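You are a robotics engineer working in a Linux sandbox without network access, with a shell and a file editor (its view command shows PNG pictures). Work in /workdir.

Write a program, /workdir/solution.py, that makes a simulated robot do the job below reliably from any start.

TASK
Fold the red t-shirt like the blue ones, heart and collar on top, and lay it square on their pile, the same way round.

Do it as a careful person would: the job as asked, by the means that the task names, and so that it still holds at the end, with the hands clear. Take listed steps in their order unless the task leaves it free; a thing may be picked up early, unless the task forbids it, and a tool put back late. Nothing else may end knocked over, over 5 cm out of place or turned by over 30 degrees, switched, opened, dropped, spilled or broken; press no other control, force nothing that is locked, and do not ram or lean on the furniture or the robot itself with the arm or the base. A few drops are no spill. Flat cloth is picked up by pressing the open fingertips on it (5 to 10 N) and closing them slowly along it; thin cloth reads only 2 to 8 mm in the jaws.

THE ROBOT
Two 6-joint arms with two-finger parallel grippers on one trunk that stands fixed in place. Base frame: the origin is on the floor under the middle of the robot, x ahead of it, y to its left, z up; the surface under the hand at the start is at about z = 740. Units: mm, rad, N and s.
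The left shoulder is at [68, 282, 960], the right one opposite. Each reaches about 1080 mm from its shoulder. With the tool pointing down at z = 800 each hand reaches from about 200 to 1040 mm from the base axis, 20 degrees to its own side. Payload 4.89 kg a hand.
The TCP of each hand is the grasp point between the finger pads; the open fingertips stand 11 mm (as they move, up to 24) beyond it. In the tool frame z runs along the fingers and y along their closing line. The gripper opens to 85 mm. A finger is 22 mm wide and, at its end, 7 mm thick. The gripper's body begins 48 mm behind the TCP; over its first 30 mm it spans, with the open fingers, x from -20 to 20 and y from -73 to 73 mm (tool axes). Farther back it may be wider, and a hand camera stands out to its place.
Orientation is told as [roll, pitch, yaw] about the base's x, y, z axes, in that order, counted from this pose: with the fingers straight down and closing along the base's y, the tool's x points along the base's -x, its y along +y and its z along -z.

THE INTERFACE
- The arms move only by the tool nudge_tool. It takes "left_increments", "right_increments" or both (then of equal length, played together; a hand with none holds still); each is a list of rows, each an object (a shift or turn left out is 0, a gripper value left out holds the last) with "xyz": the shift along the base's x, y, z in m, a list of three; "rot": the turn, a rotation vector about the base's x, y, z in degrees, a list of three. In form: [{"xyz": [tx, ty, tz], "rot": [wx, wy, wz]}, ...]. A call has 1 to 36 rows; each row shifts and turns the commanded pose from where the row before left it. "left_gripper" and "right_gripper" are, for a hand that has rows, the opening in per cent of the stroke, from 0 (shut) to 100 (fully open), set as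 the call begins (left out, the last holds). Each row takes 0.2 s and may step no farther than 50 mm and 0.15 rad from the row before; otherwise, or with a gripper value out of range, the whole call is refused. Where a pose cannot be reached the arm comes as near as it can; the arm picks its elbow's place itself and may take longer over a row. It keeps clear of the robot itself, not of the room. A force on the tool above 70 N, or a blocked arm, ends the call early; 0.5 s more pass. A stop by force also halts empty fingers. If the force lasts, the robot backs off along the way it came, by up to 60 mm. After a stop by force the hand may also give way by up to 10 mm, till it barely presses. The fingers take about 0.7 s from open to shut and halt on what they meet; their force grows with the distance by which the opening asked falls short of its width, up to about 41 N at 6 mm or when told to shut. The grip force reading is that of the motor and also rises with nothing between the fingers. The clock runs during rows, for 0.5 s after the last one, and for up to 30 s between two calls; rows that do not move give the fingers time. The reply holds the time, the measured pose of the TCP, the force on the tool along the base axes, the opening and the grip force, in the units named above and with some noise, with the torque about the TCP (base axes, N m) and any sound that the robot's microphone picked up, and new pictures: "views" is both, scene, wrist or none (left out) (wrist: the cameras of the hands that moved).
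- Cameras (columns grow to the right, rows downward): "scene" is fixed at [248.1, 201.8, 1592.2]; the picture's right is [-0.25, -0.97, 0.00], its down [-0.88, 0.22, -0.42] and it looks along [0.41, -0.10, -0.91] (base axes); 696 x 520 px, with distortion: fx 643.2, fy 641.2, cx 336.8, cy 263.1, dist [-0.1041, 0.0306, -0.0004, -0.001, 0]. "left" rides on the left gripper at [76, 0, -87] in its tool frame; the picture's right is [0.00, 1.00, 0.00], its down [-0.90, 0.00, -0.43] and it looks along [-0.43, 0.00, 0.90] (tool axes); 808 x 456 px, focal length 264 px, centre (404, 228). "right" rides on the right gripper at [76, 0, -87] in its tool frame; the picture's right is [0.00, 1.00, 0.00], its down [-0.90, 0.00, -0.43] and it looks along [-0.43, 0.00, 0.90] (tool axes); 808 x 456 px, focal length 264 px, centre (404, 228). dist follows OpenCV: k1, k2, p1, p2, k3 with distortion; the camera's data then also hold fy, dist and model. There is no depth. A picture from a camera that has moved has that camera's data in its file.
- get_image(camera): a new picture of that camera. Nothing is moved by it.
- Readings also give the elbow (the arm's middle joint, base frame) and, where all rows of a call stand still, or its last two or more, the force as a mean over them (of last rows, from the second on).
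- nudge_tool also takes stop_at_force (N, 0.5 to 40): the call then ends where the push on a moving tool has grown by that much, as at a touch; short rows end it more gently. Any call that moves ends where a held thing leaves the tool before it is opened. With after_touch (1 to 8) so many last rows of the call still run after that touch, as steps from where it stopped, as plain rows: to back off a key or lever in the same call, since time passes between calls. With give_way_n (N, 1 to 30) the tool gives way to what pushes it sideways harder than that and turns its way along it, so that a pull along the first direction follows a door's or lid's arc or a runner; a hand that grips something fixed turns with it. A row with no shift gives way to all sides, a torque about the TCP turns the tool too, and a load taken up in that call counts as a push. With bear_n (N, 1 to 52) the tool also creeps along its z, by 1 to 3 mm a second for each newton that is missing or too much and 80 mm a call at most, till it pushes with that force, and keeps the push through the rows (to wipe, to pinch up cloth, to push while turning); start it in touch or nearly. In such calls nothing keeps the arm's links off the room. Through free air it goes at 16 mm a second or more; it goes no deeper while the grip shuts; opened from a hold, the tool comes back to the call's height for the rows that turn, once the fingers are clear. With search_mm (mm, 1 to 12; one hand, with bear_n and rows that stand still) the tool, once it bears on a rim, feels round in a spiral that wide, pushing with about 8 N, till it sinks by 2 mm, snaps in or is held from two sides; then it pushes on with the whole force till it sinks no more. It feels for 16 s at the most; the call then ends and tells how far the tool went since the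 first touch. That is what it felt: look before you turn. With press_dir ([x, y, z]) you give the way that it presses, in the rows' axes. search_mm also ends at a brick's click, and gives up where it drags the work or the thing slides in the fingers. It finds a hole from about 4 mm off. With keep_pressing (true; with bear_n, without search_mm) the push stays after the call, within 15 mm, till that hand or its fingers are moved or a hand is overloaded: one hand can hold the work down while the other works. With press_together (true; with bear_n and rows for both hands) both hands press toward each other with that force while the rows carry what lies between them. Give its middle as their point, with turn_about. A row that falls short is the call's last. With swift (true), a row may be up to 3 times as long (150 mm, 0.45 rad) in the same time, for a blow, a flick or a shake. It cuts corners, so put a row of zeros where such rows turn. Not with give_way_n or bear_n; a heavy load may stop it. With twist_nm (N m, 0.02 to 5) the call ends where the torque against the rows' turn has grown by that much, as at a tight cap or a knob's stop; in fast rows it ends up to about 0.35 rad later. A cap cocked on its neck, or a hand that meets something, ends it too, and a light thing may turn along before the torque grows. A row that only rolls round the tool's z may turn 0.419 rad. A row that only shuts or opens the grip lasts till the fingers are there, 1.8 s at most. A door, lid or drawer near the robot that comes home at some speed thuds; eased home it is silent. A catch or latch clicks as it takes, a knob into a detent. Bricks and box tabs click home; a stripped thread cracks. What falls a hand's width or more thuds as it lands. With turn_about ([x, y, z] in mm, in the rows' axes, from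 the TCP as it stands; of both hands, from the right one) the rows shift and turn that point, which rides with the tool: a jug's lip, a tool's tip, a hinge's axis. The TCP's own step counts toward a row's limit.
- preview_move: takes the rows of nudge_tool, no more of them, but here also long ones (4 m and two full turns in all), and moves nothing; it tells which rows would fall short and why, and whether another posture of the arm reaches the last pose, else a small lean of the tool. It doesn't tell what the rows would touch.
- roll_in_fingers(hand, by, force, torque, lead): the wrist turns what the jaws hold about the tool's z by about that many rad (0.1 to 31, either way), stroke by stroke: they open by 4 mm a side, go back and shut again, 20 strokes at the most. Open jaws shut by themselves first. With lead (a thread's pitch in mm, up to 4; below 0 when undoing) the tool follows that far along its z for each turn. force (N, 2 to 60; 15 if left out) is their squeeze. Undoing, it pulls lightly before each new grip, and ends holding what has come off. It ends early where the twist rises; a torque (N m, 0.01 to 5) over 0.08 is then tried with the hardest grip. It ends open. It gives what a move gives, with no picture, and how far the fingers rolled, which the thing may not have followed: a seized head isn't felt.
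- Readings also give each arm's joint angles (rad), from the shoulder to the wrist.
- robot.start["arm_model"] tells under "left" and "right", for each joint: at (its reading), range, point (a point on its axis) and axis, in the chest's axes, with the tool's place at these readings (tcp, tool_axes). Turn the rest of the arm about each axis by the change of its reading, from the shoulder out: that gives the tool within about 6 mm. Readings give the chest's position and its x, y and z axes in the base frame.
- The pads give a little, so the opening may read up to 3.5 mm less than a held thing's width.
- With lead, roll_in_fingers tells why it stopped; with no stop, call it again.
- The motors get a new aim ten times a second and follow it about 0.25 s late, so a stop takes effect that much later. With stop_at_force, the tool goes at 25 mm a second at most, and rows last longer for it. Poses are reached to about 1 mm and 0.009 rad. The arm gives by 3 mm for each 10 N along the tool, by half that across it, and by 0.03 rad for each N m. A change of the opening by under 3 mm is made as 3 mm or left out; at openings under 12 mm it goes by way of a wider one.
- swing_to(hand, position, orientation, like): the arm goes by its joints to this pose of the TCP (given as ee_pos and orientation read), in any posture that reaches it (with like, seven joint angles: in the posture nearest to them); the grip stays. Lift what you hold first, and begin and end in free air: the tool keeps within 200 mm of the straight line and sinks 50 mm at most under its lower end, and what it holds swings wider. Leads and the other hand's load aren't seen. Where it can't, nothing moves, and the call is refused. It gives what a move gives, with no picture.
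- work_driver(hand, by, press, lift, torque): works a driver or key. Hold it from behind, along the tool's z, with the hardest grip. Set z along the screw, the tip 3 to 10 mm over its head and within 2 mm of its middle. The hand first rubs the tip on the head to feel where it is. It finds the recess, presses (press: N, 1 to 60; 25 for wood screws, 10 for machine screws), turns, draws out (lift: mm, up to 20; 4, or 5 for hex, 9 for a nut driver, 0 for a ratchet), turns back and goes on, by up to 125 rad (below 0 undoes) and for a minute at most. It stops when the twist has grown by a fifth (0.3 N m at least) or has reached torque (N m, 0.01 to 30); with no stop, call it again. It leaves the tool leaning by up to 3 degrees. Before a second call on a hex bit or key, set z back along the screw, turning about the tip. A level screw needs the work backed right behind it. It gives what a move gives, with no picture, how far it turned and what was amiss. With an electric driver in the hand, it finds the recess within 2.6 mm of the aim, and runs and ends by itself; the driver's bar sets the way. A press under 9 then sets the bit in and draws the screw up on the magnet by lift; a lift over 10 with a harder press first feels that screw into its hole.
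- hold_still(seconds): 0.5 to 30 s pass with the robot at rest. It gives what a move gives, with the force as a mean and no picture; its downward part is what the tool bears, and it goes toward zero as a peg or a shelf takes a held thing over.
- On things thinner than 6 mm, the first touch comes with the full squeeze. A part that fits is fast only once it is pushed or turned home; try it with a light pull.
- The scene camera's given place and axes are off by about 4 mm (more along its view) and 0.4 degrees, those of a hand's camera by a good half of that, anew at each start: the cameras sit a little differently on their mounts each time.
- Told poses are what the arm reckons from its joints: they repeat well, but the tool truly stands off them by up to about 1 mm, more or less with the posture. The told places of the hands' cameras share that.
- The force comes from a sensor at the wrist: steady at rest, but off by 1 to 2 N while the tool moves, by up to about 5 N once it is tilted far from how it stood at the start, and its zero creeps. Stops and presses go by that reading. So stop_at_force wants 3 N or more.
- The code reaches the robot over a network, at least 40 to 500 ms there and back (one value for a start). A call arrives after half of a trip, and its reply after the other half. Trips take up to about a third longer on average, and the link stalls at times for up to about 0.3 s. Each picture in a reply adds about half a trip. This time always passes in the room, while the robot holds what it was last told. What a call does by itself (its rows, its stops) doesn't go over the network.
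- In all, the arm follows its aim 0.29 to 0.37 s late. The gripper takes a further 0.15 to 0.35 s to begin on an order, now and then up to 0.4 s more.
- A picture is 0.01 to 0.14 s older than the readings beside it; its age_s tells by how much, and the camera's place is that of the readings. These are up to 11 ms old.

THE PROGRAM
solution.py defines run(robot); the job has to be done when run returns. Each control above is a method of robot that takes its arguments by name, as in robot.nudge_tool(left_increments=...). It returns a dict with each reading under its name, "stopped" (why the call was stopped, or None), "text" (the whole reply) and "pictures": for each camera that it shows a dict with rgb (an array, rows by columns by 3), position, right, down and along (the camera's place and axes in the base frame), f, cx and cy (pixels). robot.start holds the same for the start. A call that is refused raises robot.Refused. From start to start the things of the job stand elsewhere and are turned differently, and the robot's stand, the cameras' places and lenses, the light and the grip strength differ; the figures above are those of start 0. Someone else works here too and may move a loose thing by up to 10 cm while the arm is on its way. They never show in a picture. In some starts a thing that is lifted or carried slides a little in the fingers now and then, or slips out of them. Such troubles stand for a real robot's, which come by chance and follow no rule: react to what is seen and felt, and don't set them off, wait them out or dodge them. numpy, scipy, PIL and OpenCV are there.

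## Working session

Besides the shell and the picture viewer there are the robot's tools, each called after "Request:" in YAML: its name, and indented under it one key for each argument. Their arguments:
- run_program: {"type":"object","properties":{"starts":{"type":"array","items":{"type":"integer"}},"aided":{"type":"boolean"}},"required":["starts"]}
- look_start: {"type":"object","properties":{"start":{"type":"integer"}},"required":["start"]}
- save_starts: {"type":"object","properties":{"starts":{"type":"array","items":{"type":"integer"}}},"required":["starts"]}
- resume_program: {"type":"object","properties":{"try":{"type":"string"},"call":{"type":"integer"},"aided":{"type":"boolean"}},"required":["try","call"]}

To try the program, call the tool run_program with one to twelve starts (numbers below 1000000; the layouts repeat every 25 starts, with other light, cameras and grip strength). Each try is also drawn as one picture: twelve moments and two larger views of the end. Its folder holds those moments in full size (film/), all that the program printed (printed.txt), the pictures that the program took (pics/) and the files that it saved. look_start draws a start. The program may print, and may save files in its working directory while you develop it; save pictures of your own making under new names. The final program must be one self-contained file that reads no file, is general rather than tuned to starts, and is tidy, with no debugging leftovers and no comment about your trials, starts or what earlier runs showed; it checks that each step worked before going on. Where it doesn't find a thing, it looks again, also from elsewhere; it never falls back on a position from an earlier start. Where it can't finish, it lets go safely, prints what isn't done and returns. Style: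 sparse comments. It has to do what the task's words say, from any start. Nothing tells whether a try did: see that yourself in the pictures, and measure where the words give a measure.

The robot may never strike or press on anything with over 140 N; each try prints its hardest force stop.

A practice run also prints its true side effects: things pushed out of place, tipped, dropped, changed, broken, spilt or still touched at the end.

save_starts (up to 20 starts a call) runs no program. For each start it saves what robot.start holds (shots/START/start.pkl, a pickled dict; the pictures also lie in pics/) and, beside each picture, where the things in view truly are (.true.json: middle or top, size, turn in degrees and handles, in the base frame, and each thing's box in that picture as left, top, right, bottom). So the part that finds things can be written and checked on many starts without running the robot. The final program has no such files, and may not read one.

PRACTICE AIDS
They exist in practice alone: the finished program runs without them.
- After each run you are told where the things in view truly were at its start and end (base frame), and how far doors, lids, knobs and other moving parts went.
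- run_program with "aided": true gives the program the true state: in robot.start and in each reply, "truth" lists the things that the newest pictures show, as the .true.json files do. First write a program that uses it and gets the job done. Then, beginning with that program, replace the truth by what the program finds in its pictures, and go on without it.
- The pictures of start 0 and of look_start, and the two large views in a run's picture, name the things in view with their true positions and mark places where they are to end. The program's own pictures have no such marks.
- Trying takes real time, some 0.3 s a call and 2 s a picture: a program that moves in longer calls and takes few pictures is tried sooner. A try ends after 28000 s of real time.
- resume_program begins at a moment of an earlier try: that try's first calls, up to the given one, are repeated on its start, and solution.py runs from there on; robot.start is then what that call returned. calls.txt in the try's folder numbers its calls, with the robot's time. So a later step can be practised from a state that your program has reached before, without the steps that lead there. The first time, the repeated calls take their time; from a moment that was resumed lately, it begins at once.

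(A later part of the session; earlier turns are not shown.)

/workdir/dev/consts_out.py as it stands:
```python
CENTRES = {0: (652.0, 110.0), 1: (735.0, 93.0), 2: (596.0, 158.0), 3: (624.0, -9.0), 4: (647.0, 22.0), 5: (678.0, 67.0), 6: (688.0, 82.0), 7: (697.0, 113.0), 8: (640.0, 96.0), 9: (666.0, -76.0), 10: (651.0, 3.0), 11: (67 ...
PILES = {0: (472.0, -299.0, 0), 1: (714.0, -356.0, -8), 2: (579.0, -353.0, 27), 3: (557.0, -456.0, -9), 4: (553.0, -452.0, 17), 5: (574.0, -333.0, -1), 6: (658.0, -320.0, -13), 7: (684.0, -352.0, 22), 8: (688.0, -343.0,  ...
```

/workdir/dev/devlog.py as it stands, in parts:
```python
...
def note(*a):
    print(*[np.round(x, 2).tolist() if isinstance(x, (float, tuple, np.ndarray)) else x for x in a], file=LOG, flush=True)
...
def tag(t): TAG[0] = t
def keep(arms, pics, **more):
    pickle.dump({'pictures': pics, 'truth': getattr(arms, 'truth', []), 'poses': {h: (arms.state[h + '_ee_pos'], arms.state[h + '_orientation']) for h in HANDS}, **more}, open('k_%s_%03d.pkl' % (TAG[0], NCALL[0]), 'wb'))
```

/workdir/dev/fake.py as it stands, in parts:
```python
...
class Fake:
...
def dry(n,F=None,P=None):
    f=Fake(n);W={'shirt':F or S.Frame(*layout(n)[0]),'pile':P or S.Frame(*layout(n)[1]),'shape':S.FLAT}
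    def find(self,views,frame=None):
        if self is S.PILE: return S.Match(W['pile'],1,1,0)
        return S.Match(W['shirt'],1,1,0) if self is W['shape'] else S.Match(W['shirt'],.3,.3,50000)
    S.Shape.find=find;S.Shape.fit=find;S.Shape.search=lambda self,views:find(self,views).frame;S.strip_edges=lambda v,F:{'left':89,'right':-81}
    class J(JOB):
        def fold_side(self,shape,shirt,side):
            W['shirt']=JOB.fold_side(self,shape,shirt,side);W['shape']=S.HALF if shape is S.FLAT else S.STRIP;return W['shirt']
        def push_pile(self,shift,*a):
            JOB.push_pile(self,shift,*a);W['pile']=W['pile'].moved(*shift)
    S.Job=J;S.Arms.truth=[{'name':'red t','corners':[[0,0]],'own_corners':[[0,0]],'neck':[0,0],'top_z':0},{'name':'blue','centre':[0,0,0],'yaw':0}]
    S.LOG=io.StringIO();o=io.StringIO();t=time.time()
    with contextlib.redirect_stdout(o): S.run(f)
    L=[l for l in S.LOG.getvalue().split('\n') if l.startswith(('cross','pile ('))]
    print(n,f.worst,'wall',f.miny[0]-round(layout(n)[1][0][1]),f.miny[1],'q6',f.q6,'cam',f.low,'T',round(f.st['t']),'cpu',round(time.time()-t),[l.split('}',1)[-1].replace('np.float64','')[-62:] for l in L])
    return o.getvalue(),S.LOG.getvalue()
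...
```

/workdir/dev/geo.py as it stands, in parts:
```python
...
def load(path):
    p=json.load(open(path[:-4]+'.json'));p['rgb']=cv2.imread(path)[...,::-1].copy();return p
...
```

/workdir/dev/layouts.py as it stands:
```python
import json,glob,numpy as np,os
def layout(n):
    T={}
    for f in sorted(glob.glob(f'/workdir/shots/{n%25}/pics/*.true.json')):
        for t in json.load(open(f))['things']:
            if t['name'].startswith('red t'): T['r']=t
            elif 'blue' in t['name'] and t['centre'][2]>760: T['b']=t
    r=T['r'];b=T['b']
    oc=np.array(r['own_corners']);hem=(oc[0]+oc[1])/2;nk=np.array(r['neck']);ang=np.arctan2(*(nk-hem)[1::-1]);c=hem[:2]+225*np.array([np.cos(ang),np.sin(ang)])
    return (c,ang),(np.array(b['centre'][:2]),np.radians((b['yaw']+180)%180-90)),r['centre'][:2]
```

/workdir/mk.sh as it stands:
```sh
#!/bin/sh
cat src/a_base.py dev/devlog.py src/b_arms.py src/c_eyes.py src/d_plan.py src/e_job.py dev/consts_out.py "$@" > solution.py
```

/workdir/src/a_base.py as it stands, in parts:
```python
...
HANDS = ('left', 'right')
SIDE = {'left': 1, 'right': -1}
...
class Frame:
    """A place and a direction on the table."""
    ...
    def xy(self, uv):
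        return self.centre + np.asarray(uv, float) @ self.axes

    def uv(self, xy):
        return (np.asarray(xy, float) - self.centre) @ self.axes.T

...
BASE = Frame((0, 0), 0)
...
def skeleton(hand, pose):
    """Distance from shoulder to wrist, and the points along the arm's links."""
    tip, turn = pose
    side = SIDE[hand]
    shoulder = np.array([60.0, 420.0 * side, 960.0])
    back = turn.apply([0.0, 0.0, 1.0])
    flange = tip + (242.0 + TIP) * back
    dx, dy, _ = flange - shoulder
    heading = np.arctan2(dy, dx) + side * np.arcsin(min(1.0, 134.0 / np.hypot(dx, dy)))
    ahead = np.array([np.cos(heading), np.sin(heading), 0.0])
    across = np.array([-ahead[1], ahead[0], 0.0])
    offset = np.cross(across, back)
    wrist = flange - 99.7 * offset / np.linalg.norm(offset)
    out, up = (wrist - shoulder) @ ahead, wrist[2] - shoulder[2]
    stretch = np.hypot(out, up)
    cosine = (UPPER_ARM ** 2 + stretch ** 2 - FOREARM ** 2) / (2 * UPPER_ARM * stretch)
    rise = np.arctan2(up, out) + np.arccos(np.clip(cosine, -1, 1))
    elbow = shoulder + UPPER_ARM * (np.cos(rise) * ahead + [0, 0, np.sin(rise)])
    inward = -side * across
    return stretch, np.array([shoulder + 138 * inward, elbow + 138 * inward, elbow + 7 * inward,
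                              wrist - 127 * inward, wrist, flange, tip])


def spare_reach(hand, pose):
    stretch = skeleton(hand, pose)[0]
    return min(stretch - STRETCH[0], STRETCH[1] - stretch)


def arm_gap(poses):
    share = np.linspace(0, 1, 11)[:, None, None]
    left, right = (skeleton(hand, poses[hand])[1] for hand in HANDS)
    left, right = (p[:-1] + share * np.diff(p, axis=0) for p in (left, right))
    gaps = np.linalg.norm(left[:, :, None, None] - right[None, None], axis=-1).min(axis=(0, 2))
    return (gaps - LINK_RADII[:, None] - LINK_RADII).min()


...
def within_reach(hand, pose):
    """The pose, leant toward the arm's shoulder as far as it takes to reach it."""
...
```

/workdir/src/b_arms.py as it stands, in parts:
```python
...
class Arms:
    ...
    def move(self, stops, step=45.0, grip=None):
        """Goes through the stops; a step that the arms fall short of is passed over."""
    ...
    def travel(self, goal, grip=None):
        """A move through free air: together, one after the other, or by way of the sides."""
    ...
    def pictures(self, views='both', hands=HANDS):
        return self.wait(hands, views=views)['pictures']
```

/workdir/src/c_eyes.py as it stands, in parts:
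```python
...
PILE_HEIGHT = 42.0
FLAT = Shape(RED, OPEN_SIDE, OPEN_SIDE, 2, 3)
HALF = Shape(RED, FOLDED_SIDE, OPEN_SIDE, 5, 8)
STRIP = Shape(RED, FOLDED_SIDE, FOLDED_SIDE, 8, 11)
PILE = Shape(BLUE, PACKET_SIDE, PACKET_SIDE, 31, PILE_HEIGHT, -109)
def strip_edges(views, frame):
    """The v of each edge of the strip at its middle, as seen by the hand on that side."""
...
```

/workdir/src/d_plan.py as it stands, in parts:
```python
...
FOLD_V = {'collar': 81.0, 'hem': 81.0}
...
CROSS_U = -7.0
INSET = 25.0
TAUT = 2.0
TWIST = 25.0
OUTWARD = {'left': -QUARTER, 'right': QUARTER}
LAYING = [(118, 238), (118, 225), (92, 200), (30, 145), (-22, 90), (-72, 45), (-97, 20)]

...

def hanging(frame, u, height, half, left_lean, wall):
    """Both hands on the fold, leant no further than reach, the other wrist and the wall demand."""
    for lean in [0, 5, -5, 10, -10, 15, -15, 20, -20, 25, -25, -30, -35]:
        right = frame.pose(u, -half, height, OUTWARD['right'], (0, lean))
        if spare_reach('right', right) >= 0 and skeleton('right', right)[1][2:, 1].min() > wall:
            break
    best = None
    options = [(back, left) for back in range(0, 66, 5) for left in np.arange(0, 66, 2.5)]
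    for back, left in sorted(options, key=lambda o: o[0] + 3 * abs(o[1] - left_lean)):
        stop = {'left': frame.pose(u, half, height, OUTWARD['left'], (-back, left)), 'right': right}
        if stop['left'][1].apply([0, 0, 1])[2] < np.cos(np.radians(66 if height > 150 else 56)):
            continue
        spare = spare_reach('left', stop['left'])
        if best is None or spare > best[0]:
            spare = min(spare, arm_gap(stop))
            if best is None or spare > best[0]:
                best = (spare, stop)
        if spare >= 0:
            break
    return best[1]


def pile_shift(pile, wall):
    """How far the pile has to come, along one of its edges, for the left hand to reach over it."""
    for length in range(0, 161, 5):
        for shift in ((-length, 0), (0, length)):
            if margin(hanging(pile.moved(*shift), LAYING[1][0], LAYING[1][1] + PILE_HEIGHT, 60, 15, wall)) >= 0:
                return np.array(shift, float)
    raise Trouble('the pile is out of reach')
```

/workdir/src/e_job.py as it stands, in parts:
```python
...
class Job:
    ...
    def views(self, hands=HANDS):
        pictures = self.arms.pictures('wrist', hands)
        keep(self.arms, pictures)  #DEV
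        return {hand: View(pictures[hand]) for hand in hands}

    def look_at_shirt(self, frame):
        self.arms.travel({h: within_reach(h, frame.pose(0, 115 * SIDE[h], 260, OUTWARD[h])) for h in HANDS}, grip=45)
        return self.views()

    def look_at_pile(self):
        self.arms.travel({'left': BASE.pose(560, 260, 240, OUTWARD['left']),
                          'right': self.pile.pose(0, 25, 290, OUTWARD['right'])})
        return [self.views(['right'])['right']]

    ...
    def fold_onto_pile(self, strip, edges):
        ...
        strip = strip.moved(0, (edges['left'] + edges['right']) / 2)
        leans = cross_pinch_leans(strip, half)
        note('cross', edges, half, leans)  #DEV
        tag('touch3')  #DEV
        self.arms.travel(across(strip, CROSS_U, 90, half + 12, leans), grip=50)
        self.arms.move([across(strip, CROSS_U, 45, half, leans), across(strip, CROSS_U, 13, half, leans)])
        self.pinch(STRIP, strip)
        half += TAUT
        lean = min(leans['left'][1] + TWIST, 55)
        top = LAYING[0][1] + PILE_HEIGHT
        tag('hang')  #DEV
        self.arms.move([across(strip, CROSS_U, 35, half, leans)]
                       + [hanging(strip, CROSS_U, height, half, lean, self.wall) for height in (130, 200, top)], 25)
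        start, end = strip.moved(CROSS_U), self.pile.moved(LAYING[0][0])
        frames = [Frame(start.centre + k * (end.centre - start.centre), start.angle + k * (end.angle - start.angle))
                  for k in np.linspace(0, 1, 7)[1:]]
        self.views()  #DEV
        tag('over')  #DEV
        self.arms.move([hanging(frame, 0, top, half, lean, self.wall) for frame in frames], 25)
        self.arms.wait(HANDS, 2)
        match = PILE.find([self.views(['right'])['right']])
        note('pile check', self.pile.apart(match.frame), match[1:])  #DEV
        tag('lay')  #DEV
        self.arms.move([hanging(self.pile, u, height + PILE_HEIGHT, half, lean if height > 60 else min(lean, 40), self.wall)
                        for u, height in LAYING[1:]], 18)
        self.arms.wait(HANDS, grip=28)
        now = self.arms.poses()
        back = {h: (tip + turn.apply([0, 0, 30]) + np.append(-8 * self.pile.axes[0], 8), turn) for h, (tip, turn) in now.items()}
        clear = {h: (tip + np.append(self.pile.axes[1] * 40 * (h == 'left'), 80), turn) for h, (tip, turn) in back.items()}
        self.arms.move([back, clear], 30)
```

```bash
cd /workdir && cat dev/ends.py; ls runs/009_start3; python dev/ends.py 009; grep -h -E "touch check|pile check" runs/009_*/log.txt | head -60
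```

```text
import sys,glob,re;sys.path.insert(0,'/workdir/dev')
from geo import *
from layouts import *
def sheet(run,name='end',cam='right',cols=6,res=1.0,z=797,out='view/a.jpg'):
    ims=[]
    for d in sorted(glob.glob(f'runs/{run}_start*'),key=lambda d:int(d.split('start')[1])):
        n=int(d.split('start')[1]);fs=sorted(glob.glob(f'{d}/k_{name}*.pkl'))
        if not fs: ims.append(np.zeros((int(np.ceil(320/res)),int(np.ceil(300/res)),3),np.uint8)); cv2.putText(ims[-1],str(n),(4,16),0,.6,(255,255,255),2); continue
        k=pickle.load(open(fs[-1],'rb'));c,a=k.get('frame') or layout(n)[1]
        im=ortho(k['pictures'][cam],c,a,z,160,150,res); im=np.clip(255*(im/255.*1.25)**.8,0,255).astype(np.uint8)
        px=lambda u,v:(int((150-v)/res),int((160-u)/res))
        cv2.rectangle(im,px(114.5,94.5),px(-114.5,-94.5),(0,255,0),1); cv2.rectangle(im,px(139.5,119.5),px(-139.5,-119.5),(255,255,0),1)
        cv2.putText(im,str(n),(4,16),0,.6,(255,255,255),2); ims.append(im)
    while len(ims)%cols: ims.append(ims[0]*0)
    cv2.imwrite(out,np.vstack([np.hstack(ims[i:i+cols]) for i in range(0,len(ims),cols)])[...,::-1],[1,88])
if __name__=='__main__': sheet(sys.argv[1],*sys.argv[2:])
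calls.txt
film
film.png
k_end_041.pkl
k_flat_002.pkl
k_half_013.pkl
k_hang_033.pkl
k_over_036.pkl
k_pile_024.pkl
k_strip_026.pkl
k_touch-1_016.pkl
k_touch1_005.pkl
k_touch3_029.pkl
log.txt
pics
printed.txt
solution.py
touch check 6.1 [0.51, 1.0, 576.0]
touch check 11.89 [0.5, 0.98, 64.0]
touch check 4.28 [0.63, 0.89, 128.0]
pile check 2.1 [0.78, 0.99, 0.0]
touch check 5.33 [0.49, 1.0, 384.0]
touch check 6.63 [0.56, 1.0, 192.0]
touch check 2.18 [0.57, 0.89, 0.0]
pile check 4.44 [0.84, 0.98, 0.0]
touch check 7.55 [0.46, 1.0, 448.0]
touch check 9.23 [0.55, 0.98, 448.0]
touch check 5.53 [0.59, 0.96, 64.0]
pile check 6.18 [0.8, 0.97, 0.0]
touch check 7.37 [0.51, 1.0, 448.0]
touch check 9.14 [0.56, 1.0, 256.0]
touch check 5.06 [0.58, 0.92, 128.0]
pile check 4.91 [0.8, 0.99, 0.0]
touch check 4.22 [0.48, 1.0, 256.0]
touch check 2.72 [0.58, 0.99, 0.0]
touch check 2.38 [0.69, 0.94, 64.0]
pile check 6.15 [0.83, 0.96, 0.0]
touch check 2.13 [0.48, 0.99, 576.0]
touch check 3.24 [0.56, 1.0, 576.0]
touch check 3.59 [0.64, 0.88, 256.0]
pile check 2.94 [0.82, 0.99, 0.0]
touch check 5.23 [0.49, 1.0, 512.0]
touch check 3.37 [0.48, 1.0, 256.0]
touch check 4.77 [0.64, 0.86, 1216.0]
pile check 4.82 [0.82, 0.99, 0.0]
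touch check 3.55 [0.46, 1.0, 320.0]
touch check 11.84 [0.46, 1.0, 0.0]
touch check 3.04 [0.65, 0.91, 1088.0]
pile check 4.87 [0.5, 0.99, 0.0]
touch check 5.14 [0.47, 1.0, 1280.0]
touch check 7.17 [0.57, 1.0, 512.0]
touch check 5.56 [0.5, 0.82, 3648.0]
pile check 5.25 [0.79, 0.99, 0.0]
touch check 3.0 [0.49, 1.0, 320.0]
touch check 4.82 [0.47, 1.0, 128.0]
touch check 8.37 [0.58, 0.87, 2560.0]
pile check 2.57 [0.83, 0.99, 0.0]
touch check 5.81 [0.48, 1.0, 128.0]
touch check 3.34 [0.46, 0.98, 128.0]
touch check 1.51 [0.61, 0.99, 512.0]
pile check 1.44 [0.85, 0.97, 0.0]
touch check 8.56 [0.5, 1.0, 704.0]
touch check 9.2 [0.5, 1.0, 576.0]
touch check 10.47 [0.61, 0.95, 640.0]
pile check 2.78 [0.82, 0.99, 0.0]
```

View /workdir/view/a.jpg

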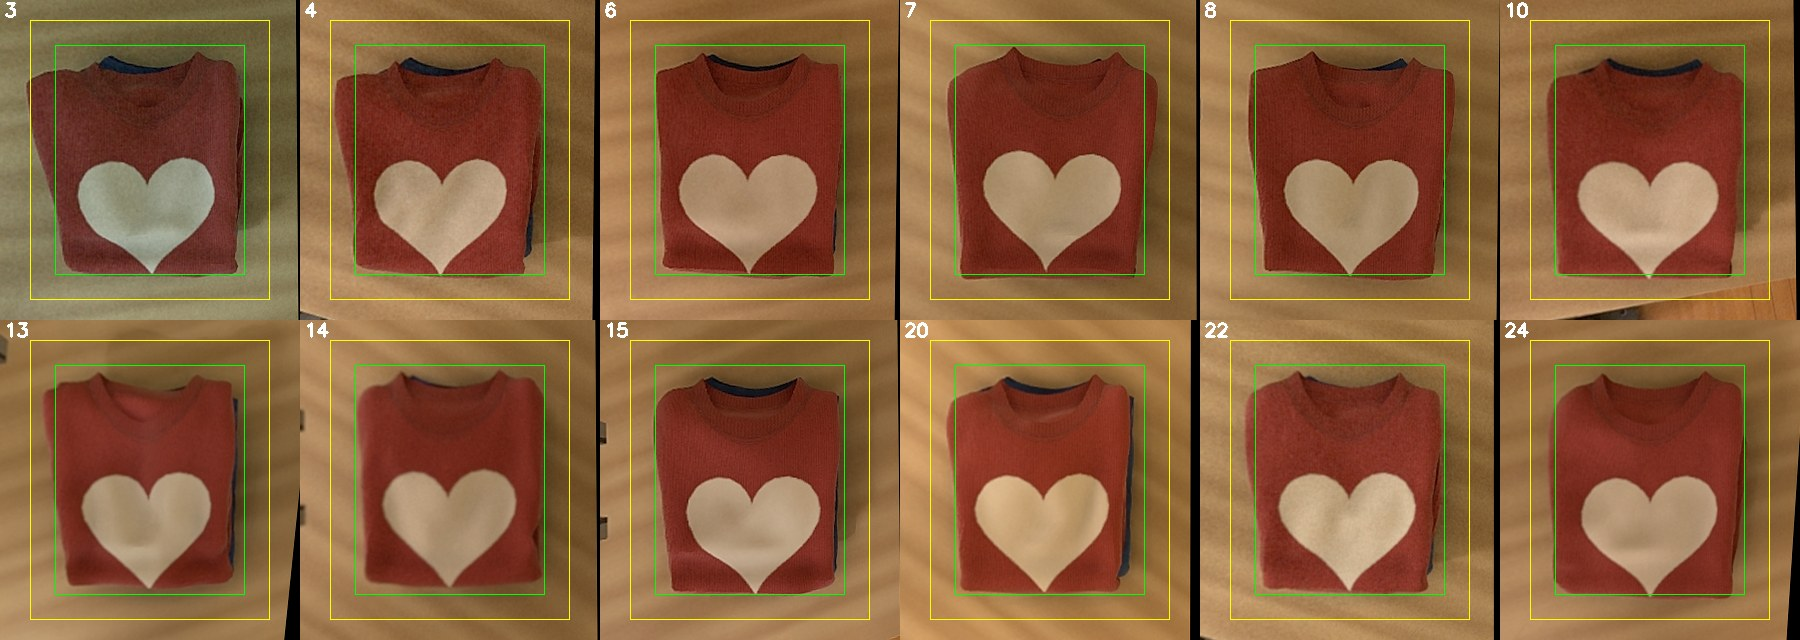

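View /workdir/runs/009_start6/film.png

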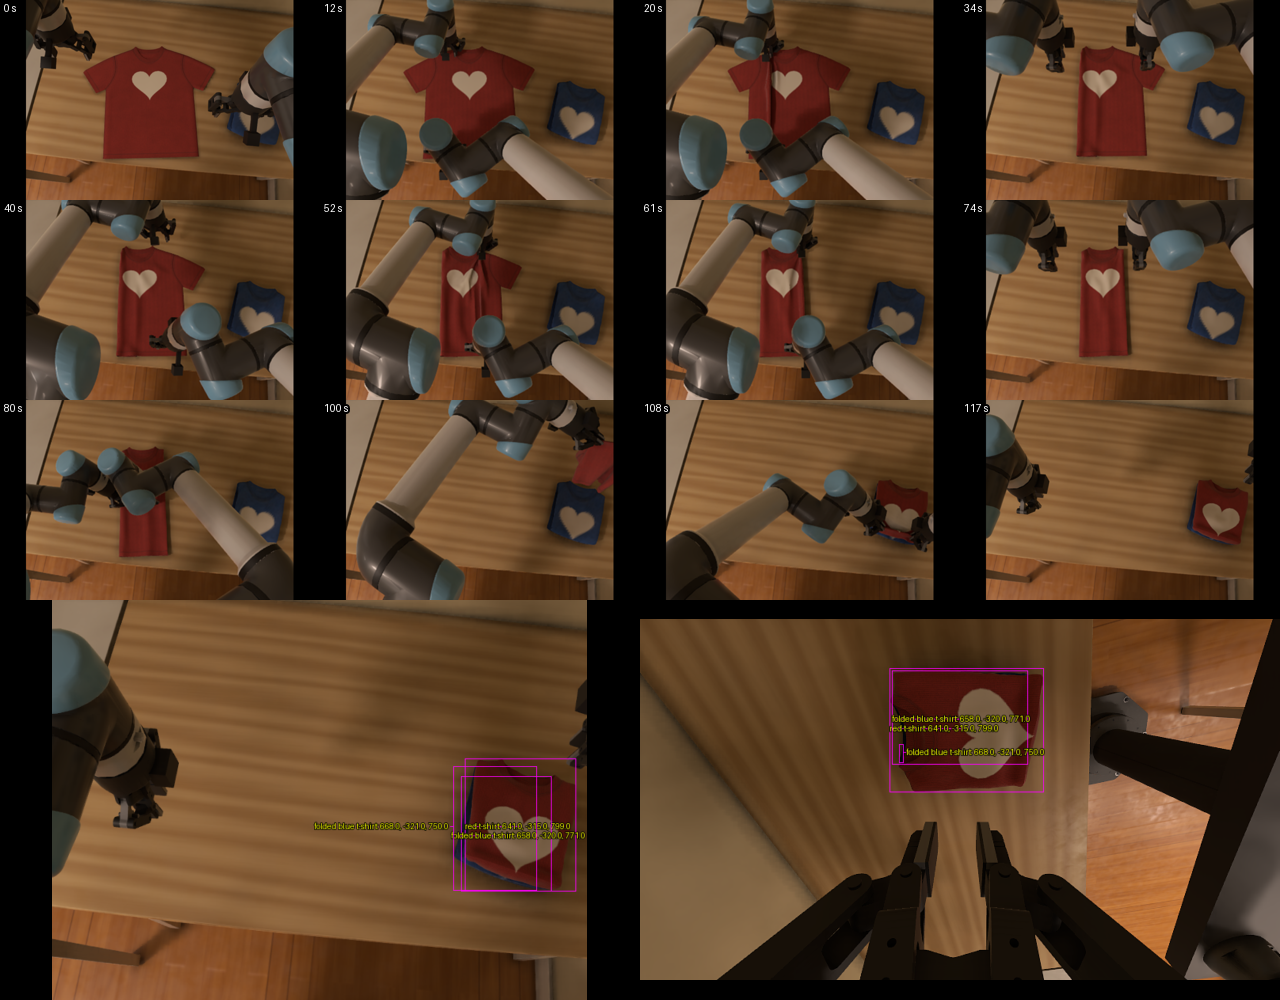

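```bash
cd /workdir && cat runs/009_start6/log.txt | cut -c1-200; ls runs/009_start6/film; python - <<'E'
import pickle,json
k=pickle.load(open('runs/009_start6/k_end_041.pkl','rb'))
for t in k['truth']: print(t)
E
```

```text
#1 flat t=4.7/6  | l [671, 192, 1024] F1 w38.9 | r [697, -37, 1024] F1 w38.4
#2 flat t=5.9/9  | l [671, 191, 1024] F2 w38.9 | r [697, -37, 1024] F1 w38.4
flat (684, 79) at 7.1 deg [1.0, 1.0, 0.0]
plan (684, 79) at 7.1 deg (684, 99) at 7.1 deg 10.12
#3 touch1 t=10.4/14  | l [852, 187, 864] F1 w38.9 | r [468, 129, 865] F1 w38.4
#4 touch1 t=12.1/20  | l [852, 181, 772] F1 w38.9 | r [466, 134, 771] F1 w38.4
#5 touch1 t=13.3/28  | l [852, 181, 771] F1 w38.9 | r [467, 134, 770] F1 w38.4
touch check 3.0 [0.49, 1.0, 320.0]
#6 touch1 t=15.8/48  | l [852, 181, 766] F8 w39.2 | r [467, 134, 765] F7 w38.4
#7 touch1 t=19.6/128  | l [852, 181, 767] F6 w3.6 | r [467, 134, 766] F8 w3.6
#8 lift t=22.9/188  | l [876, 23, 938] F1 w3.6 | r [488, -35, 937] F1 w3.6
#9 lift t=26.9/258  | l [855, 202, 777] F1 w3.6 | r [465, 153, 777] F2 w3.6
#10 lift t=28.5/286  | l [855, 202, 777] F1 w18.8 | r [465, 153, 777] F1 w18.5
#11 lift t=30.4/308  | l [853, 215, 864] F1 w18.8 | r [465, 157, 864] F1 w18.5
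#12 half t=34.1/311  | l [670, 213, 1024] F1 w38.9 | r [698, -15, 1024] F1 w38.4
#13 half t=35.3/314  | l [670, 213, 1024] F1 w38.9 | r [698, -15, 1024] F1 w38.4
half (683, 117) at 6.5 deg [1.0, 1.0, 0.0]
plan (683, 117) at 6.5 deg (683, 117) at 6.5 deg 21.35
#14 touch-1 t=39.9/319  | l [870, 62, 864] F1 w38.9 | r [486, 9, 864] F1 w38.4
#15 touch-1 t=41.8/328  | l [872, 58, 771] F1 w38.4 | r [485, 13, 771] F0 w38.4
#16 touch-1 t=43.0/331  | l [871, 57, 771] F1 w38.9 | r [485, 13, 771] F0 w38.4
touch check 4.82 [0.47, 1.0, 128.0]
#17 touch-1 t=45.5/351  | l [871, 57, 766] F7 w38.9 | r [485, 13, 765] F11 w38.9
#18 touch-1 t=51.9/450  | l [872, 57, 767] F8 w3.6 | r [486, 14, 766] F6 w3.6
#19 lift t=56.1/510  | l [853, 226, 925] F1 w3.1 | r [465, 172, 925] F1 w3.1
#20 lift t=60.9/584  | l [873, 58, 777] F1 w3.1 | r [483, 14, 776] F1 w3.1
#21 lift t=62.5/607  | l [873, 58, 777] F1 w18.5 | r [483, 14, 776] F1 w18.5
#22 lift t=64.3/624  | l [873, 55, 864] F1 w18.5 | r [485, 0, 864] F1 w18.5
#23 pile t=68.2/628  | l [560, 260, 1004] F1 w18.5 | r [663, -296, 1054] F1 w18.5
#24 pile t=69.4/632  | l [560, 260, 1004] F1 w18.5 | r [663, -296, 1054] F1 w18.5
pile (661, -321) at -13.6 deg [0.0, 0.0]
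#25 strip t=72.5/635  | l [670, 232, 1024] F1 w38.4 | r [695, 4, 1024] F1 w38.4
#26 strip t=73.7/637  | l [670, 232, 1024] F0 w38.4 | r [696, 4, 1024] F1 w38.4
strip (683, 105) at 6.7 deg [1.0, 1.0, 0.0]
cross {'left': np.float64(84.30402733900574), 'right': np.float64(-83.39701400502051)} 51.85 {'left': (0, np.float64(27.5)), 'right': (0, np.float64(25.0))}
#27 touch3 t=76.7/640  | l [667, 179, 852] F3 w42.3 | r [682, 51, 852] F2 w42.3
#28 touch3 t=78.3/645  | l [669, 166, 774] F2 w42.3 | r [681, 63, 775] F2 w42.3
#29 touch3 t=79.5/662  | l [669, 166, 774] F2 w42.3 | r [681, 63, 775] F2 w42.3
touch check 8.37 [0.58, 0.87, 2560.0]
#30 touch3 t=82.0/699  | l [669, 164, 770] F2 w42.3 | r [682, 60, 768] F9 w42.8
#31 touch3 t=88.4/832  | l [669, 163, 770] F9 w5.9 | r [682, 59, 770] F9 w6.4
#32 hang t=92.1/898  | l [667, 177, 1032] F5 w5.9 | r [681, 51, 1039] F3 w5.9
#33 hang t=93.3/915  | l [667, 177, 1032] F5 w5.9 | r [681, 50, 1039] F3 w5.9
#34 over t=99.6/1002  | l [787, -277, 1034] F4 w5.6 | r [764, -402, 1044] F3 w5.9
#35 over t=101.0/1020  | l [787, -276, 1034] F4 w5.6 | r [764, -401, 1044] F3 w5.9
#36 over t=102.2/1034  | l [787, -276, 1034] F4 w5.6 | r [764, -401, 1044] F3 w5.9
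pile check 2.57 [0.83, 0.99, 0.0]
#37 lay t=107.8/1106  | l [583, -232, 822] F5 w5.6 | r [553, -351, 827] F1 w5.9
#38 lay t=109.9/1127  | l [583, -231, 820] F3 w23.5 | r [554, -351, 827] F1 w24.1
#39 lay t=111.9/1138  | l [588, -171, 932] F2 w23.5 | r [545, -349, 945] F1 w24.1
#40 end t=115.2/1140  | l [560, 260, 1004] F1 w23.5 | r [666, -297, 1053] F1 w24.1
#41 end t=116.4/1142  | l [560, 260, 1004] F1 w23.5 | r [666, -297, 1053] F1 w24.1
00_0s.png
01_12s.png
02_20s.png
03_34s.png
04_40s.png
05_52s.png
06_61s.png
07_74s.png
08_80s.png
09_100s.png
10_108s.png
11_117s.png
{'name': 'red t-shirt', 'centre': [641.0, -315.0, 799.0], 'corners': [[533.0, -371.0, 803.0], [729.0, -422.0, 801.0], [764.0, -243.0, 789.0], [571.0, -219.0, 799.0]], 'top_z': 820.0, 'own_corners': [[728.0, -324.0, 785.0], [717.0, -386.0, 788.0], [707.0, -275.0, 806.0], [684.0, -332.0, 805.0]], 'lies_open': 0.26, 'neck': [745.0, -338.0, 783.0]}
{'name': 'folded blue t-shirt', 'centre': [658.0, -320.0, 771.0], 'size': [189.0, 229.0, 21.0], 'yaw': -103.0, 'tilt': 0, 'foot_top_z': [761.0, 782.0]}
{'name': 'folded blue t-shirt', 'centre': [668.0, -321.0, 750.0], 'size': [189.0, 229.0, 21.0], 'yaw': -106.0, 'tilt': 0, 'foot_top_z': [738.0, 762.0]}
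```

```bash
cd /workdir && cat dev/strips.py dev/hang.py; sed -n 1,60p dev/geo.py
```

```text
import sys,glob,pickle;sys.path.insert(0,'/workdir/dev')
from geo import ortho
exec(open('src/a_base.py').read()+open('src/c_eyes.py').read())
run=sys.argv[1];name=sys.argv[2] if len(sys.argv)>2 else 'strip';ims=[];res=1.0
for d in sorted(glob.glob(f'runs/{run}_start*'),key=lambda d:int(d.split('start')[1])):
    n=d.split('start')[1]
    try:k=pickle.load(open(sorted(glob.glob(f'{d}/k_{name}*.pkl'))[-1],'rb'))
    except: continue
    P=k['pictures'];F=STRIP.find([View(P[c]) for c in HANDS]).frame
    a,b=[ortho(P[c],F.centre,F.angle,749,250,140,res) for c in HANDS];im=a.copy();im[:,140:]=b[:,140:]
    im=np.clip(255*(im/255.*1.4)**.8,0,255).astype(np.uint8)
    for v in (-83,83): cv2.line(im,(140-v,0),(140-v,500),(0,255,0),1)
    cv2.line(im,(0,250),(20,250),(0,255,0),1)
    t=[t for t in k.get('truth',[]) if t['name'].startswith('red t')]
    if t:
        for i,c in enumerate(F.uv(np.array(t[0]['own_corners'])[:,:2])): cv2.circle(im,(int(140-c[1]),int(250-c[0])),4,(0,255,255) if i in (0,3) else (255,255,0),-1)
    cv2.putText(im,n,(4,16),0,.6,(255,255,255),2);ims.append(im)
while len(ims)%6: ims.append(ims[0]*0)
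cv2.imwrite('view/a.jpg',np.vstack([np.hstack(ims[i:i+6]) for i in range(0,len(ims),6)])[...,::-1],[1,85])
import sys,glob;sys.path.insert(0,'/workdir/dev')
from geo import *
run,name=sys.argv[1:3];ims=[]
for d in sorted(glob.glob(f'runs/{run}_start*'),key=lambda d:int(d.split('start')[1])):
    n=d.split('start')[1]
    try:k=pickle.load(open(f'{d}/k_{name}.pkl','rb'))
    except: continue
    for h in ('left','right'):
        c=k['pictures'][h]['rgb'][95:285,334:474]; c=cv2.resize(c,(224,304),interpolation=cv2.INTER_CUBIC); c=np.clip(255*(c/255.*1.3)**.7,0,255).astype(np.uint8)
        cv2.putText(c,n+h[0],(4,16),0,.6,(0,80,0),2); ims.append(c)
while len(ims)%8: ims.append(ims[0]*0)
cv2.imwrite('view/a.jpg',np.vstack([np.hstack(ims[i:i+8]) for i in range(0,len(ims),8)])[...,::-1],[1,85])
import cv2,numpy as np,json,pickle
def project(p,P):
    d=np.asarray(P,float)-np.asarray(p['position'])
    x=d@np.asarray(p['right']);y=d@np.asarray(p['down']);z=d@np.asarray(p['along'])
    z=np.where(z>1,z,np.nan)
    x=x/z;y=y/z
    if p.get('dist') is not None:
        k1,k2,p1,p2,k3=p['dist'];r2=x*x+y*y
        g=1+k1*r2+k2*r2*r2+k3*r2**3
        x,y=x*g+2*p1*x*y+p2*(r2+2*x*x),y*g+p1*(r2+2*y*y)+2*p2*x*y
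    return np.stack([p['cx']+p['f']*x,p['cy']+p.get('fy',p['f'])*y],-1)
def ortho(p,c,ang,z,hu,hv,res=1.0):
    u=np.arange(hu,-hu,-res);v=np.arange(hv,-hv,-res)
    U,V=np.meshgrid(u,v,indexing='ij')
    P=np.stack([c[0]+U*np.cos(ang)-V*np.sin(ang),c[1]+U*np.sin(ang)+V*np.cos(ang),U*0+z],-1)
    q=np.nan_to_num(project(p,P),nan=-10).astype(np.float32)
    return cv2.remap(p['rgb'],q[...,0],q[...,1],cv2.INTER_CUBIC)
def load(path):
    p=json.load(open(path[:-4]+'.json'));p['rgb']=cv2.imread(path)[...,::-1].copy();return p
def grid(im,hu,hv,res,step=50):
    im=im.copy()
    for u in range(-int(hu//step)*step,int(hu)+1,step):
        r=int((hu-u)/res);cv2.line(im,(0,r),(im.shape[1],r),(0,255,255) if u==0 else (90,140,90),1);cv2.putText(im,str(u),(2,r-2),0,.35,(255,255,255),1)
    for v in range(-int(hv//step)*step,int(hv)+1,step):
        r=int((hv-v)/res);cv2.line(im,(r,0),(r,im.shape[0]),(0,255,255) if v==0 else (90,140,90),1);cv2.putText(im,str(v),(r+2,10),0,.35,(255,255,255),1)
    return im
```

```bash
cd /workdir && python dev/strips.py 009 && cp view/a.jpg view/b.jpg && sed -i "s|try:k=pickle.load(open(f'{d}/k_{name}.pkl','rb'))|try:k=pickle.load(open(sorted(glob.glob(f'{d}/k_{name}*.pkl'))[-1],'rb'))|" dev/hang.py && python dev/hang.py 009 hang
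```

```text
(no output)
```

View /workdir/view/b.jpg

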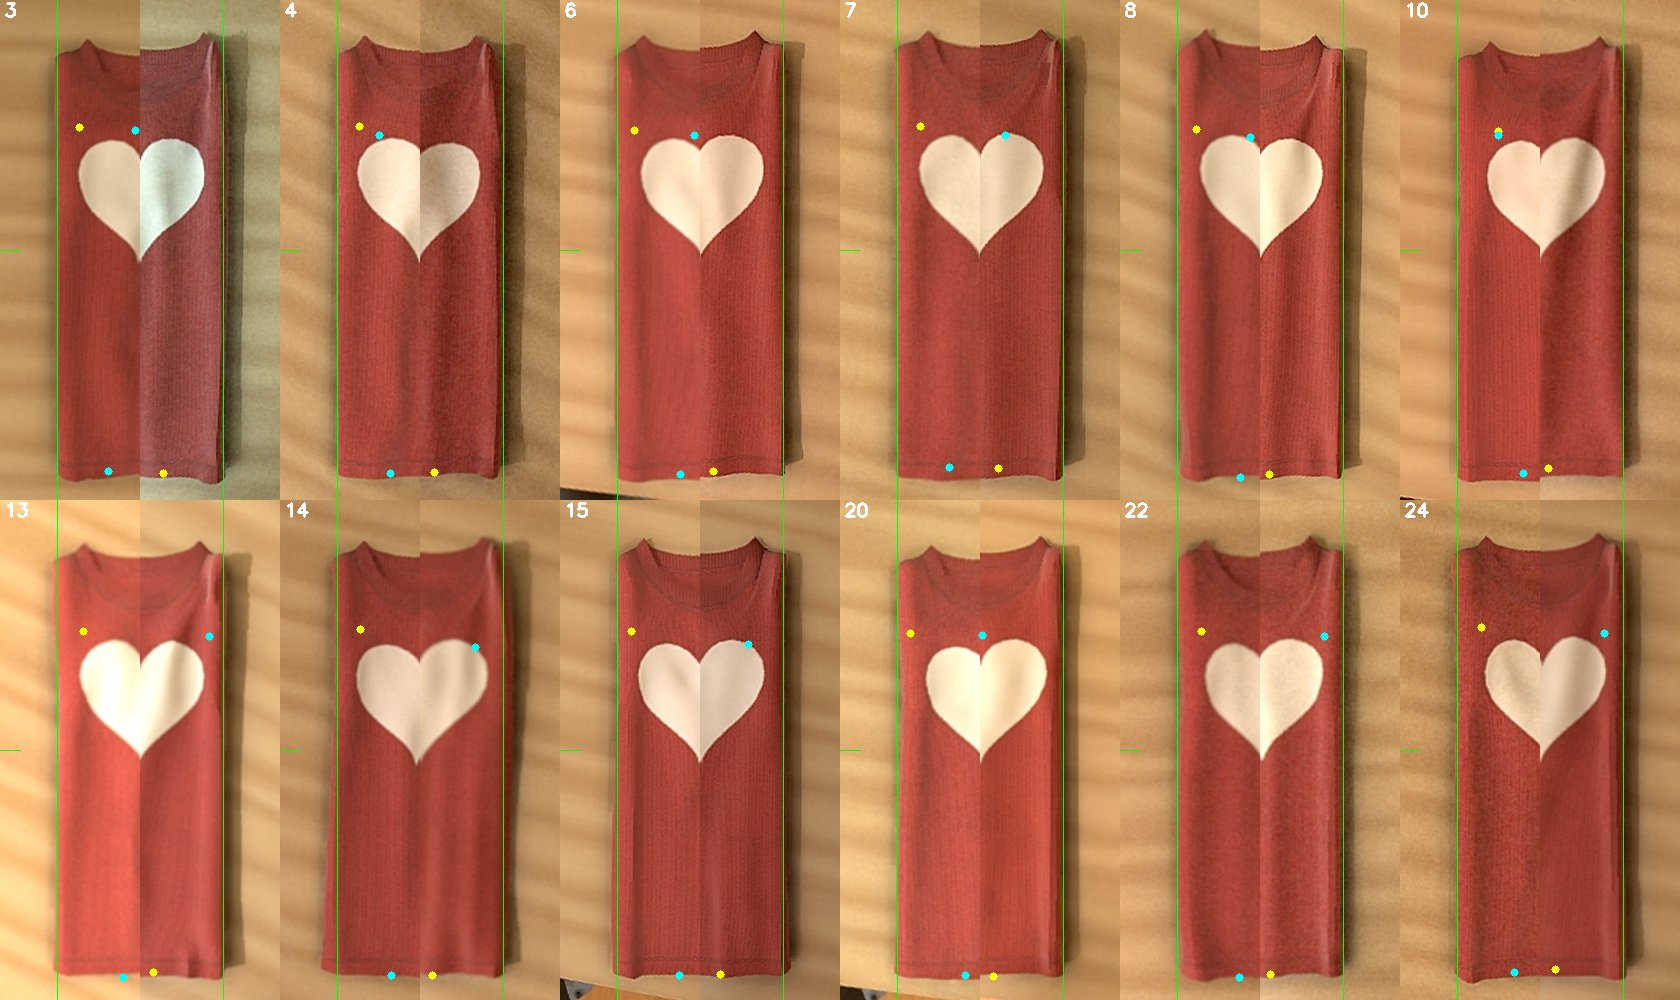

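View /workdir/view/a.jpg

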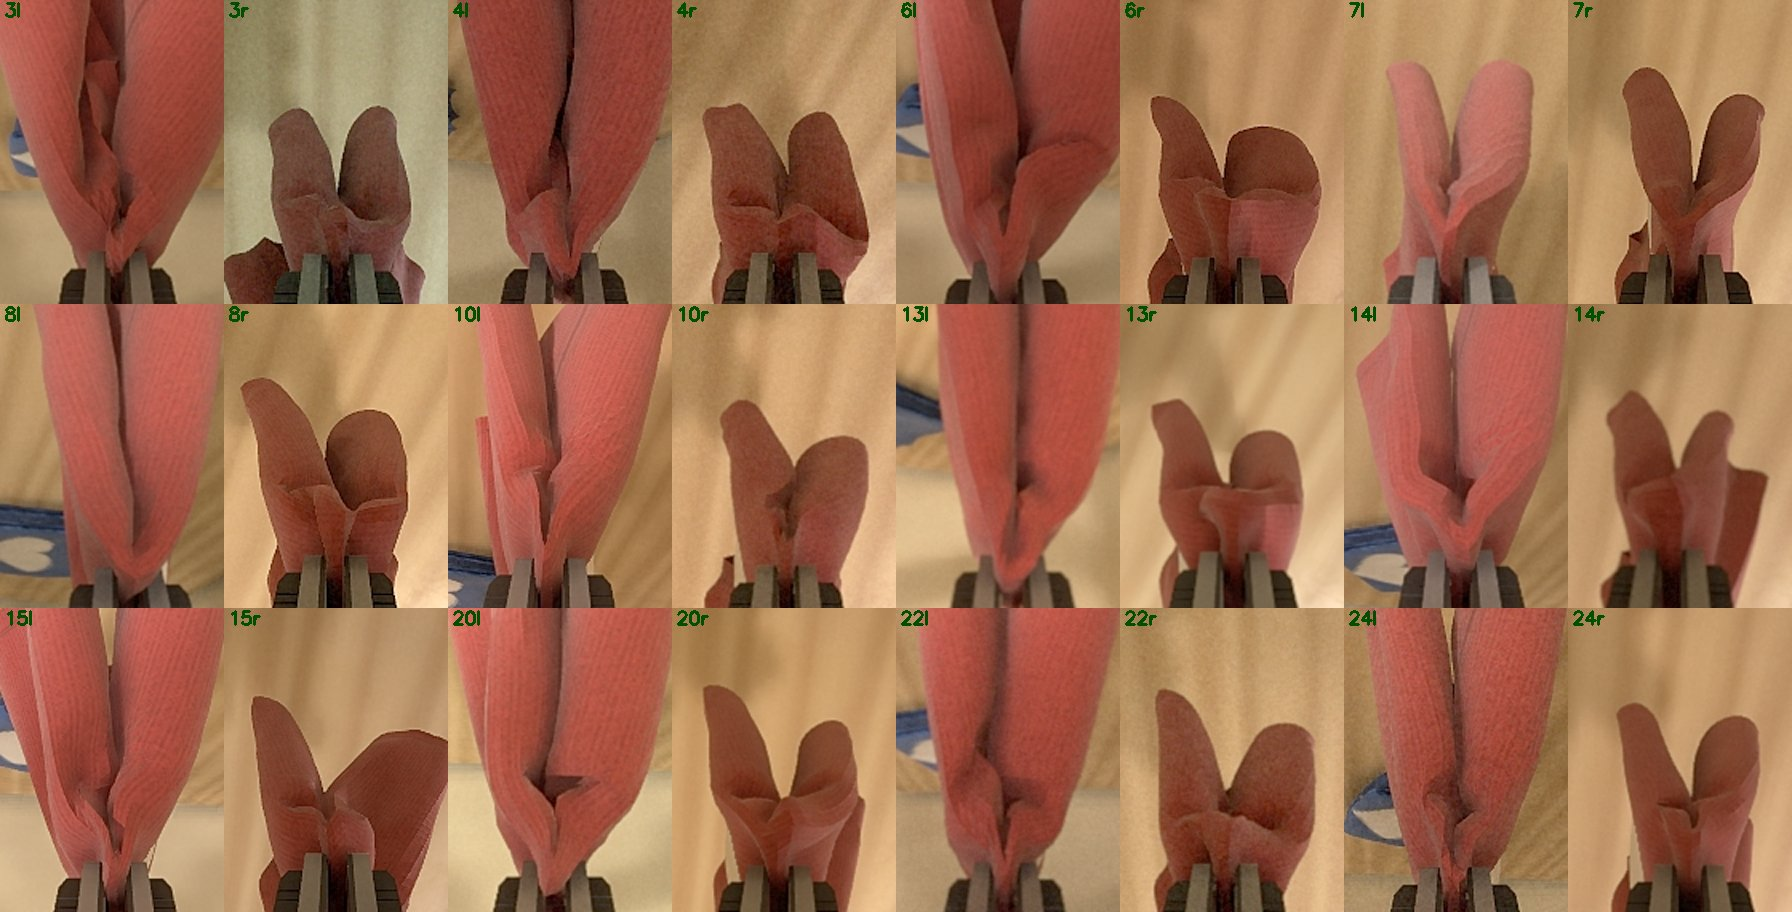

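```bash
cd /workdir && cp -r src dev/src_009 && python - <<'E'
p='src/a_base.py'; s=open(p).read()
s=s.replace("wrist - 127 * inward, wrist, flange, tip])","wrist - 127 * inward, wrist, flange, tip + 100 * back])")
open(p,'w').write(s)

p='src/d_plan.py'; s=open(p).read()
a=s.index("def hanging("); b=s.index("def pile_shift")
s=s[:a]+'''def hanging(frame, u, height, half, wanted, wall):
    """Both hands on the fold, leant as near to wanted as reach, the other wrist and the wall allow."""
    stop = {}
    for hand, sideways in (('right', np.arange(-35, 31, 2.5)), ('left', np.arange(0, 66, 2.5))):
        options = [(back, side) for back in range(-65, 1, 5) for side in sideways
                   if np.prod(np.cos(np.radians([back, side]))) > (0.4 if height > 150 else 0.55)]
        options.sort(key=lambda lean: np.abs(np.subtract(lean, wanted[hand])) @ (1, 3))
        most = -np.inf
        for lean in options:
            pose = frame.pose(u, SIDE[hand] * half, height, OUTWARD[hand], lean)
            spare = spare_reach(hand, pose)
            if spare > most:
                spare = min(spare, arm_gap({**stop, hand: pose}) if hand == 'left'
                            else skeleton(hand, pose)[1][2:, 1].min() - wall)
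            if spare > most:
                most, stop[hand] = spare, pose
            if spare >= 0:
                break
    return stop


'''+s[b:]
s=s.replace("60, 15, wall)) >= 0:","45, {'left': (-50, 30), 'right': (0, 0)}, wall)) >= 0:")
s=s.replace("LAYING = [(118, 238), (118, 225), (92, 200), (30, 145), (-22, 90), (-72, 45), (-97, 20)]",
"LAYING = [(120, 242), (120, 229), (94, 204), (32, 148), (-22, 92), (-72, 45), (-97, 20)]\nUNTWIST = 1.0\nBACK = 0.0")
open(p,'w').write(s)

p='src/e_job.py'; s=open(p).read()
s=s.replace("""        lean = min(leans['left'][1] + TWIST, 55)
""","""
        def twisted(share, back=0.0):
            return {h: (-back, leans[h][1] + SIDE[h] * TWIST * share) for h in HANDS}

""")
s=s.replace("hanging(strip, CROSS_U, height, half, lean, self.wall)","hanging(strip, CROSS_U, height, half, twisted(1), self.wall)")
s=s.replace("hanging(frame, 0, top, half, lean, self.wall)","hanging(frame, 0, top, half, twisted(1), self.wall)")
s=s.replace("""        self.arms.move([hanging(self.pile, u, height + PILE_HEIGHT, half, lean if height > 60 else min(lean, 40), self.wall)
                        for u, height in LAYING[1:]], 18)
""","""        self.arms.move([hanging(self.pile, u, height + PILE_HEIGHT, half, twisted(1 - UNTWIST * done, BACK * done), self.wall)
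                        for (u, height), done in zip(LAYING[1:], (0, 0, 0, 0.4, 0.85, 1))], 18)
        self.views()  #DEV
""")
open(p,'w').write(s)
E
cat > dev/e7.py <<'E'
def red(a): return [t for t in a.truth if t['name'].startswith('red t')][0]
def run(robot):
    global INSET,TAUT,TWIST,UNTWIST,BACK,CROSS_U
    j=Job(robot); a=j.arms
    F=FLAT.find(j.first_views).frame; j.pile=PILE.find(j.first_views).frame
    key=min(CENTRES,key=lambda k:np.linalg.norm(np.array(CENTRES[k])-F.xy((6,0)))+np.linalg.norm(PILES[k][:2]-j.pile.centre))
    V=dict(fc=83,fh=89,s=3,c=-12,t=20); V.update(VARIANTS[key]); INSET,TAUT,TWIST,UNTWIST,BACK,CROSS_U=[V[k] for k in 'istubc']; FOLD_V.update(collar=V['fc'],hem=V['fh'])
    j.wall=j.pile.centre[1]-190
    def see(shape,F,name):
        tag(name); v=j.look_at_shirt(F); m=shape.find(list(v.values())); note(name,m.frame,m[1:]); return m.frame,v
    F,_=see(FLAT,F,'flat'); G=j.fold_side(FLAT,F,1)
    F,_=see(HALF,G,'half'); j.fold_side(HALF,F,-1)
    tag('pile'); j.pile=PILE.find(j.look_at_pile()).frame; home=j.pile
    note('pile',j.pile,pile_shift(j.pile,j.wall))
    F,v=see(STRIP,F,'strip')
    j.fold_onto_pile(F,strip_edges(v,F))
    def report(name):
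        tag(name); a.travel({'left':within_reach('left',j.pile.pose(0,230,110,OUTWARD['left'],(0,42))),'right':j.pile.pose(0,25,290,OUTWARD['right'])},grip=100)
        p=a.pictures('wrist'); t=red(a); b=max([t for t in a.truth if 'blue' in t['name']] or [{'centre':[0,0,0]}],key=lambda t:t['centre'][2])
        P=Frame(b['centre'],np.radians((b['yaw']+180)%180-90)) if b['centre'][2]>760 else j.pile
        keep(a,p,frame=(P.centre,P.angle))
        I=lambda x:P.uv(np.array(x)[...,:2]).round().astype(int).tolist()
        print(name,key,VARIANTS[key] if name=='end' else '','corners',I(t['corners']),'neck',I(t['neck']),'own',I(t['own_corners']),'top',t['top_z'],t['centre'][2])
    report('end')
    tag('pat'); a.travel({'left':BASE.pose(560,260,240,OUTWARD['left']),'right':j.pile.pose(-92,45,130)},grip=45)
    a.move([j2 for v in (45,-45) for j2 in [{'right':j.pile.pose(-92,v,h)} for h in (100,60,100)]],15)
    report('pat')
X=lambda i,u,b,**k:dict(i=i,u=u,b=b,**k)
VARIANTS={3:X(36,1,0),4:X(44,1,0),6:X(36,1,30),7:X(44,1,30),8:X(36,0,30),10:X(44,0,30),14:X(44,0,0),15:X(44,1,20,t=10),20:X(52,1,20,t=10),22:X(52,1,20),1:X(44,1,45),21:X(44,1,20,t=0)}
E
./mk.sh dev/e7.py && sed -i "s/'top_z':0}/'top_z':0,'centre':[0,0,0]}/" dev/fake.py && time python dev/fake.py 3 4 6 7 8 10 14 15 20 22 1 21
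```

```text
3 {} wall -149 lay q6 -106 cam (61, 'touch3') T 83 cpu 1 ['pile (557, -456) at -9.0 deg [0.0, 0.0]', " 49.0 {'left': (0, (25.0)), 'right': (0, (20.0))}"]
4 {} wall -125 pat q6 -131 cam (56, 'touch3') T 83 cpu 1 ['pile (553, -452) at 17.0 deg [0.0, 0.0]', " 41.0 {'left': (0, (27.5)), 'right': (0, (20.0))}"]
6 {} wall -187 lay q6 88 cam (61, 'touch3') T 83 cpu 1 ['pile (658, -320) at -13.0 deg [0.0, 0.0]', " 49.0 {'left': (0, (25.0)), 'right': (0, (20.0))}"]
7 {} wall -174 pat q6 -122 cam (56, 'touch3') T 82 cpu 1 ['pile (684, -352) at 22.0 deg [0.0, 0.0]', " 41.0 {'left': (0, (27.5)), 'right': (0, (20.0))}"]
8 {} wall -183 lay q6 -122 cam (61, 'touch3') T 84 cpu 1 ['pile (688, -343) at 12.0 deg [0.0, 0.0]', " 49.0 {'left': (0, (25.0)), 'right': (0, (20.0))}"]
10 {} wall -141 lay q6 -115 cam (56, 'touch3') T 83 cpu 1 ['pile (540, -465) at -10.0 deg [0.0, 0.0]', " 41.0 {'left': (0, (27.5)), 'right': (0, (20.0))}"]
14 {} wall -189 lay q6 -134 cam (56, 'lay') T 82 cpu 1 ['pile (681, -330) at 30.0 deg [0.0, 0.0]', " 41.0 {'left': (0, (27.5)), 'right': (0, (20.0))}"]
15 {} wall -173 over q6 88 cam (78, 'touch3') T 83 cpu 1 ['pile (562, -406) at -23.0 deg [0.0, 0.0]', " 41.0 {'left': (0, (17.5)), 'right': (0, (10.0))}"]
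20 {} wall -170 pat q6 -148 cam (61, 'touch3') T 82 cpu 1 ['pile (659, -402) at 33.0 deg [0.0, 0.0]', " 33.0 {'left': (0, (25.0)), 'right': (0, (10.0))}"]
22 {} wall -128 pat q6 -132 cam (38, 'touch3') T 82 cpu 1 ['pile (556, -442) at 16.0 deg [0.0, 0.0]', " 33.0 {'left': (0, (35.0)), 'right': (0, (17.5))}"]
1 {'lift': (-12, 33, 187)} wall -190 lay q6 -96 cam (89, 'touch3') T 85 cpu 2 ['pile (714, -356) at -8.0 deg [0.0, 0.0]', " 41.0 {'left': (0, (12.5)), 'right': (0, (5.0))}"]
21 {'over': (-8, 7, 146), 'lay': (-18, 4, 228)} wall -166 lay q6 -139 cam (99, 'touch3') T 83 cpu 1 ['pile (627, -393) at 19.0 deg [0.0, 0.0]', " 41.0 {'left': (0, (7.5)), 'right': (0, (0.0))}"]
real	0m16.645s
user	0m16.158s
sys	0m0.545s
```

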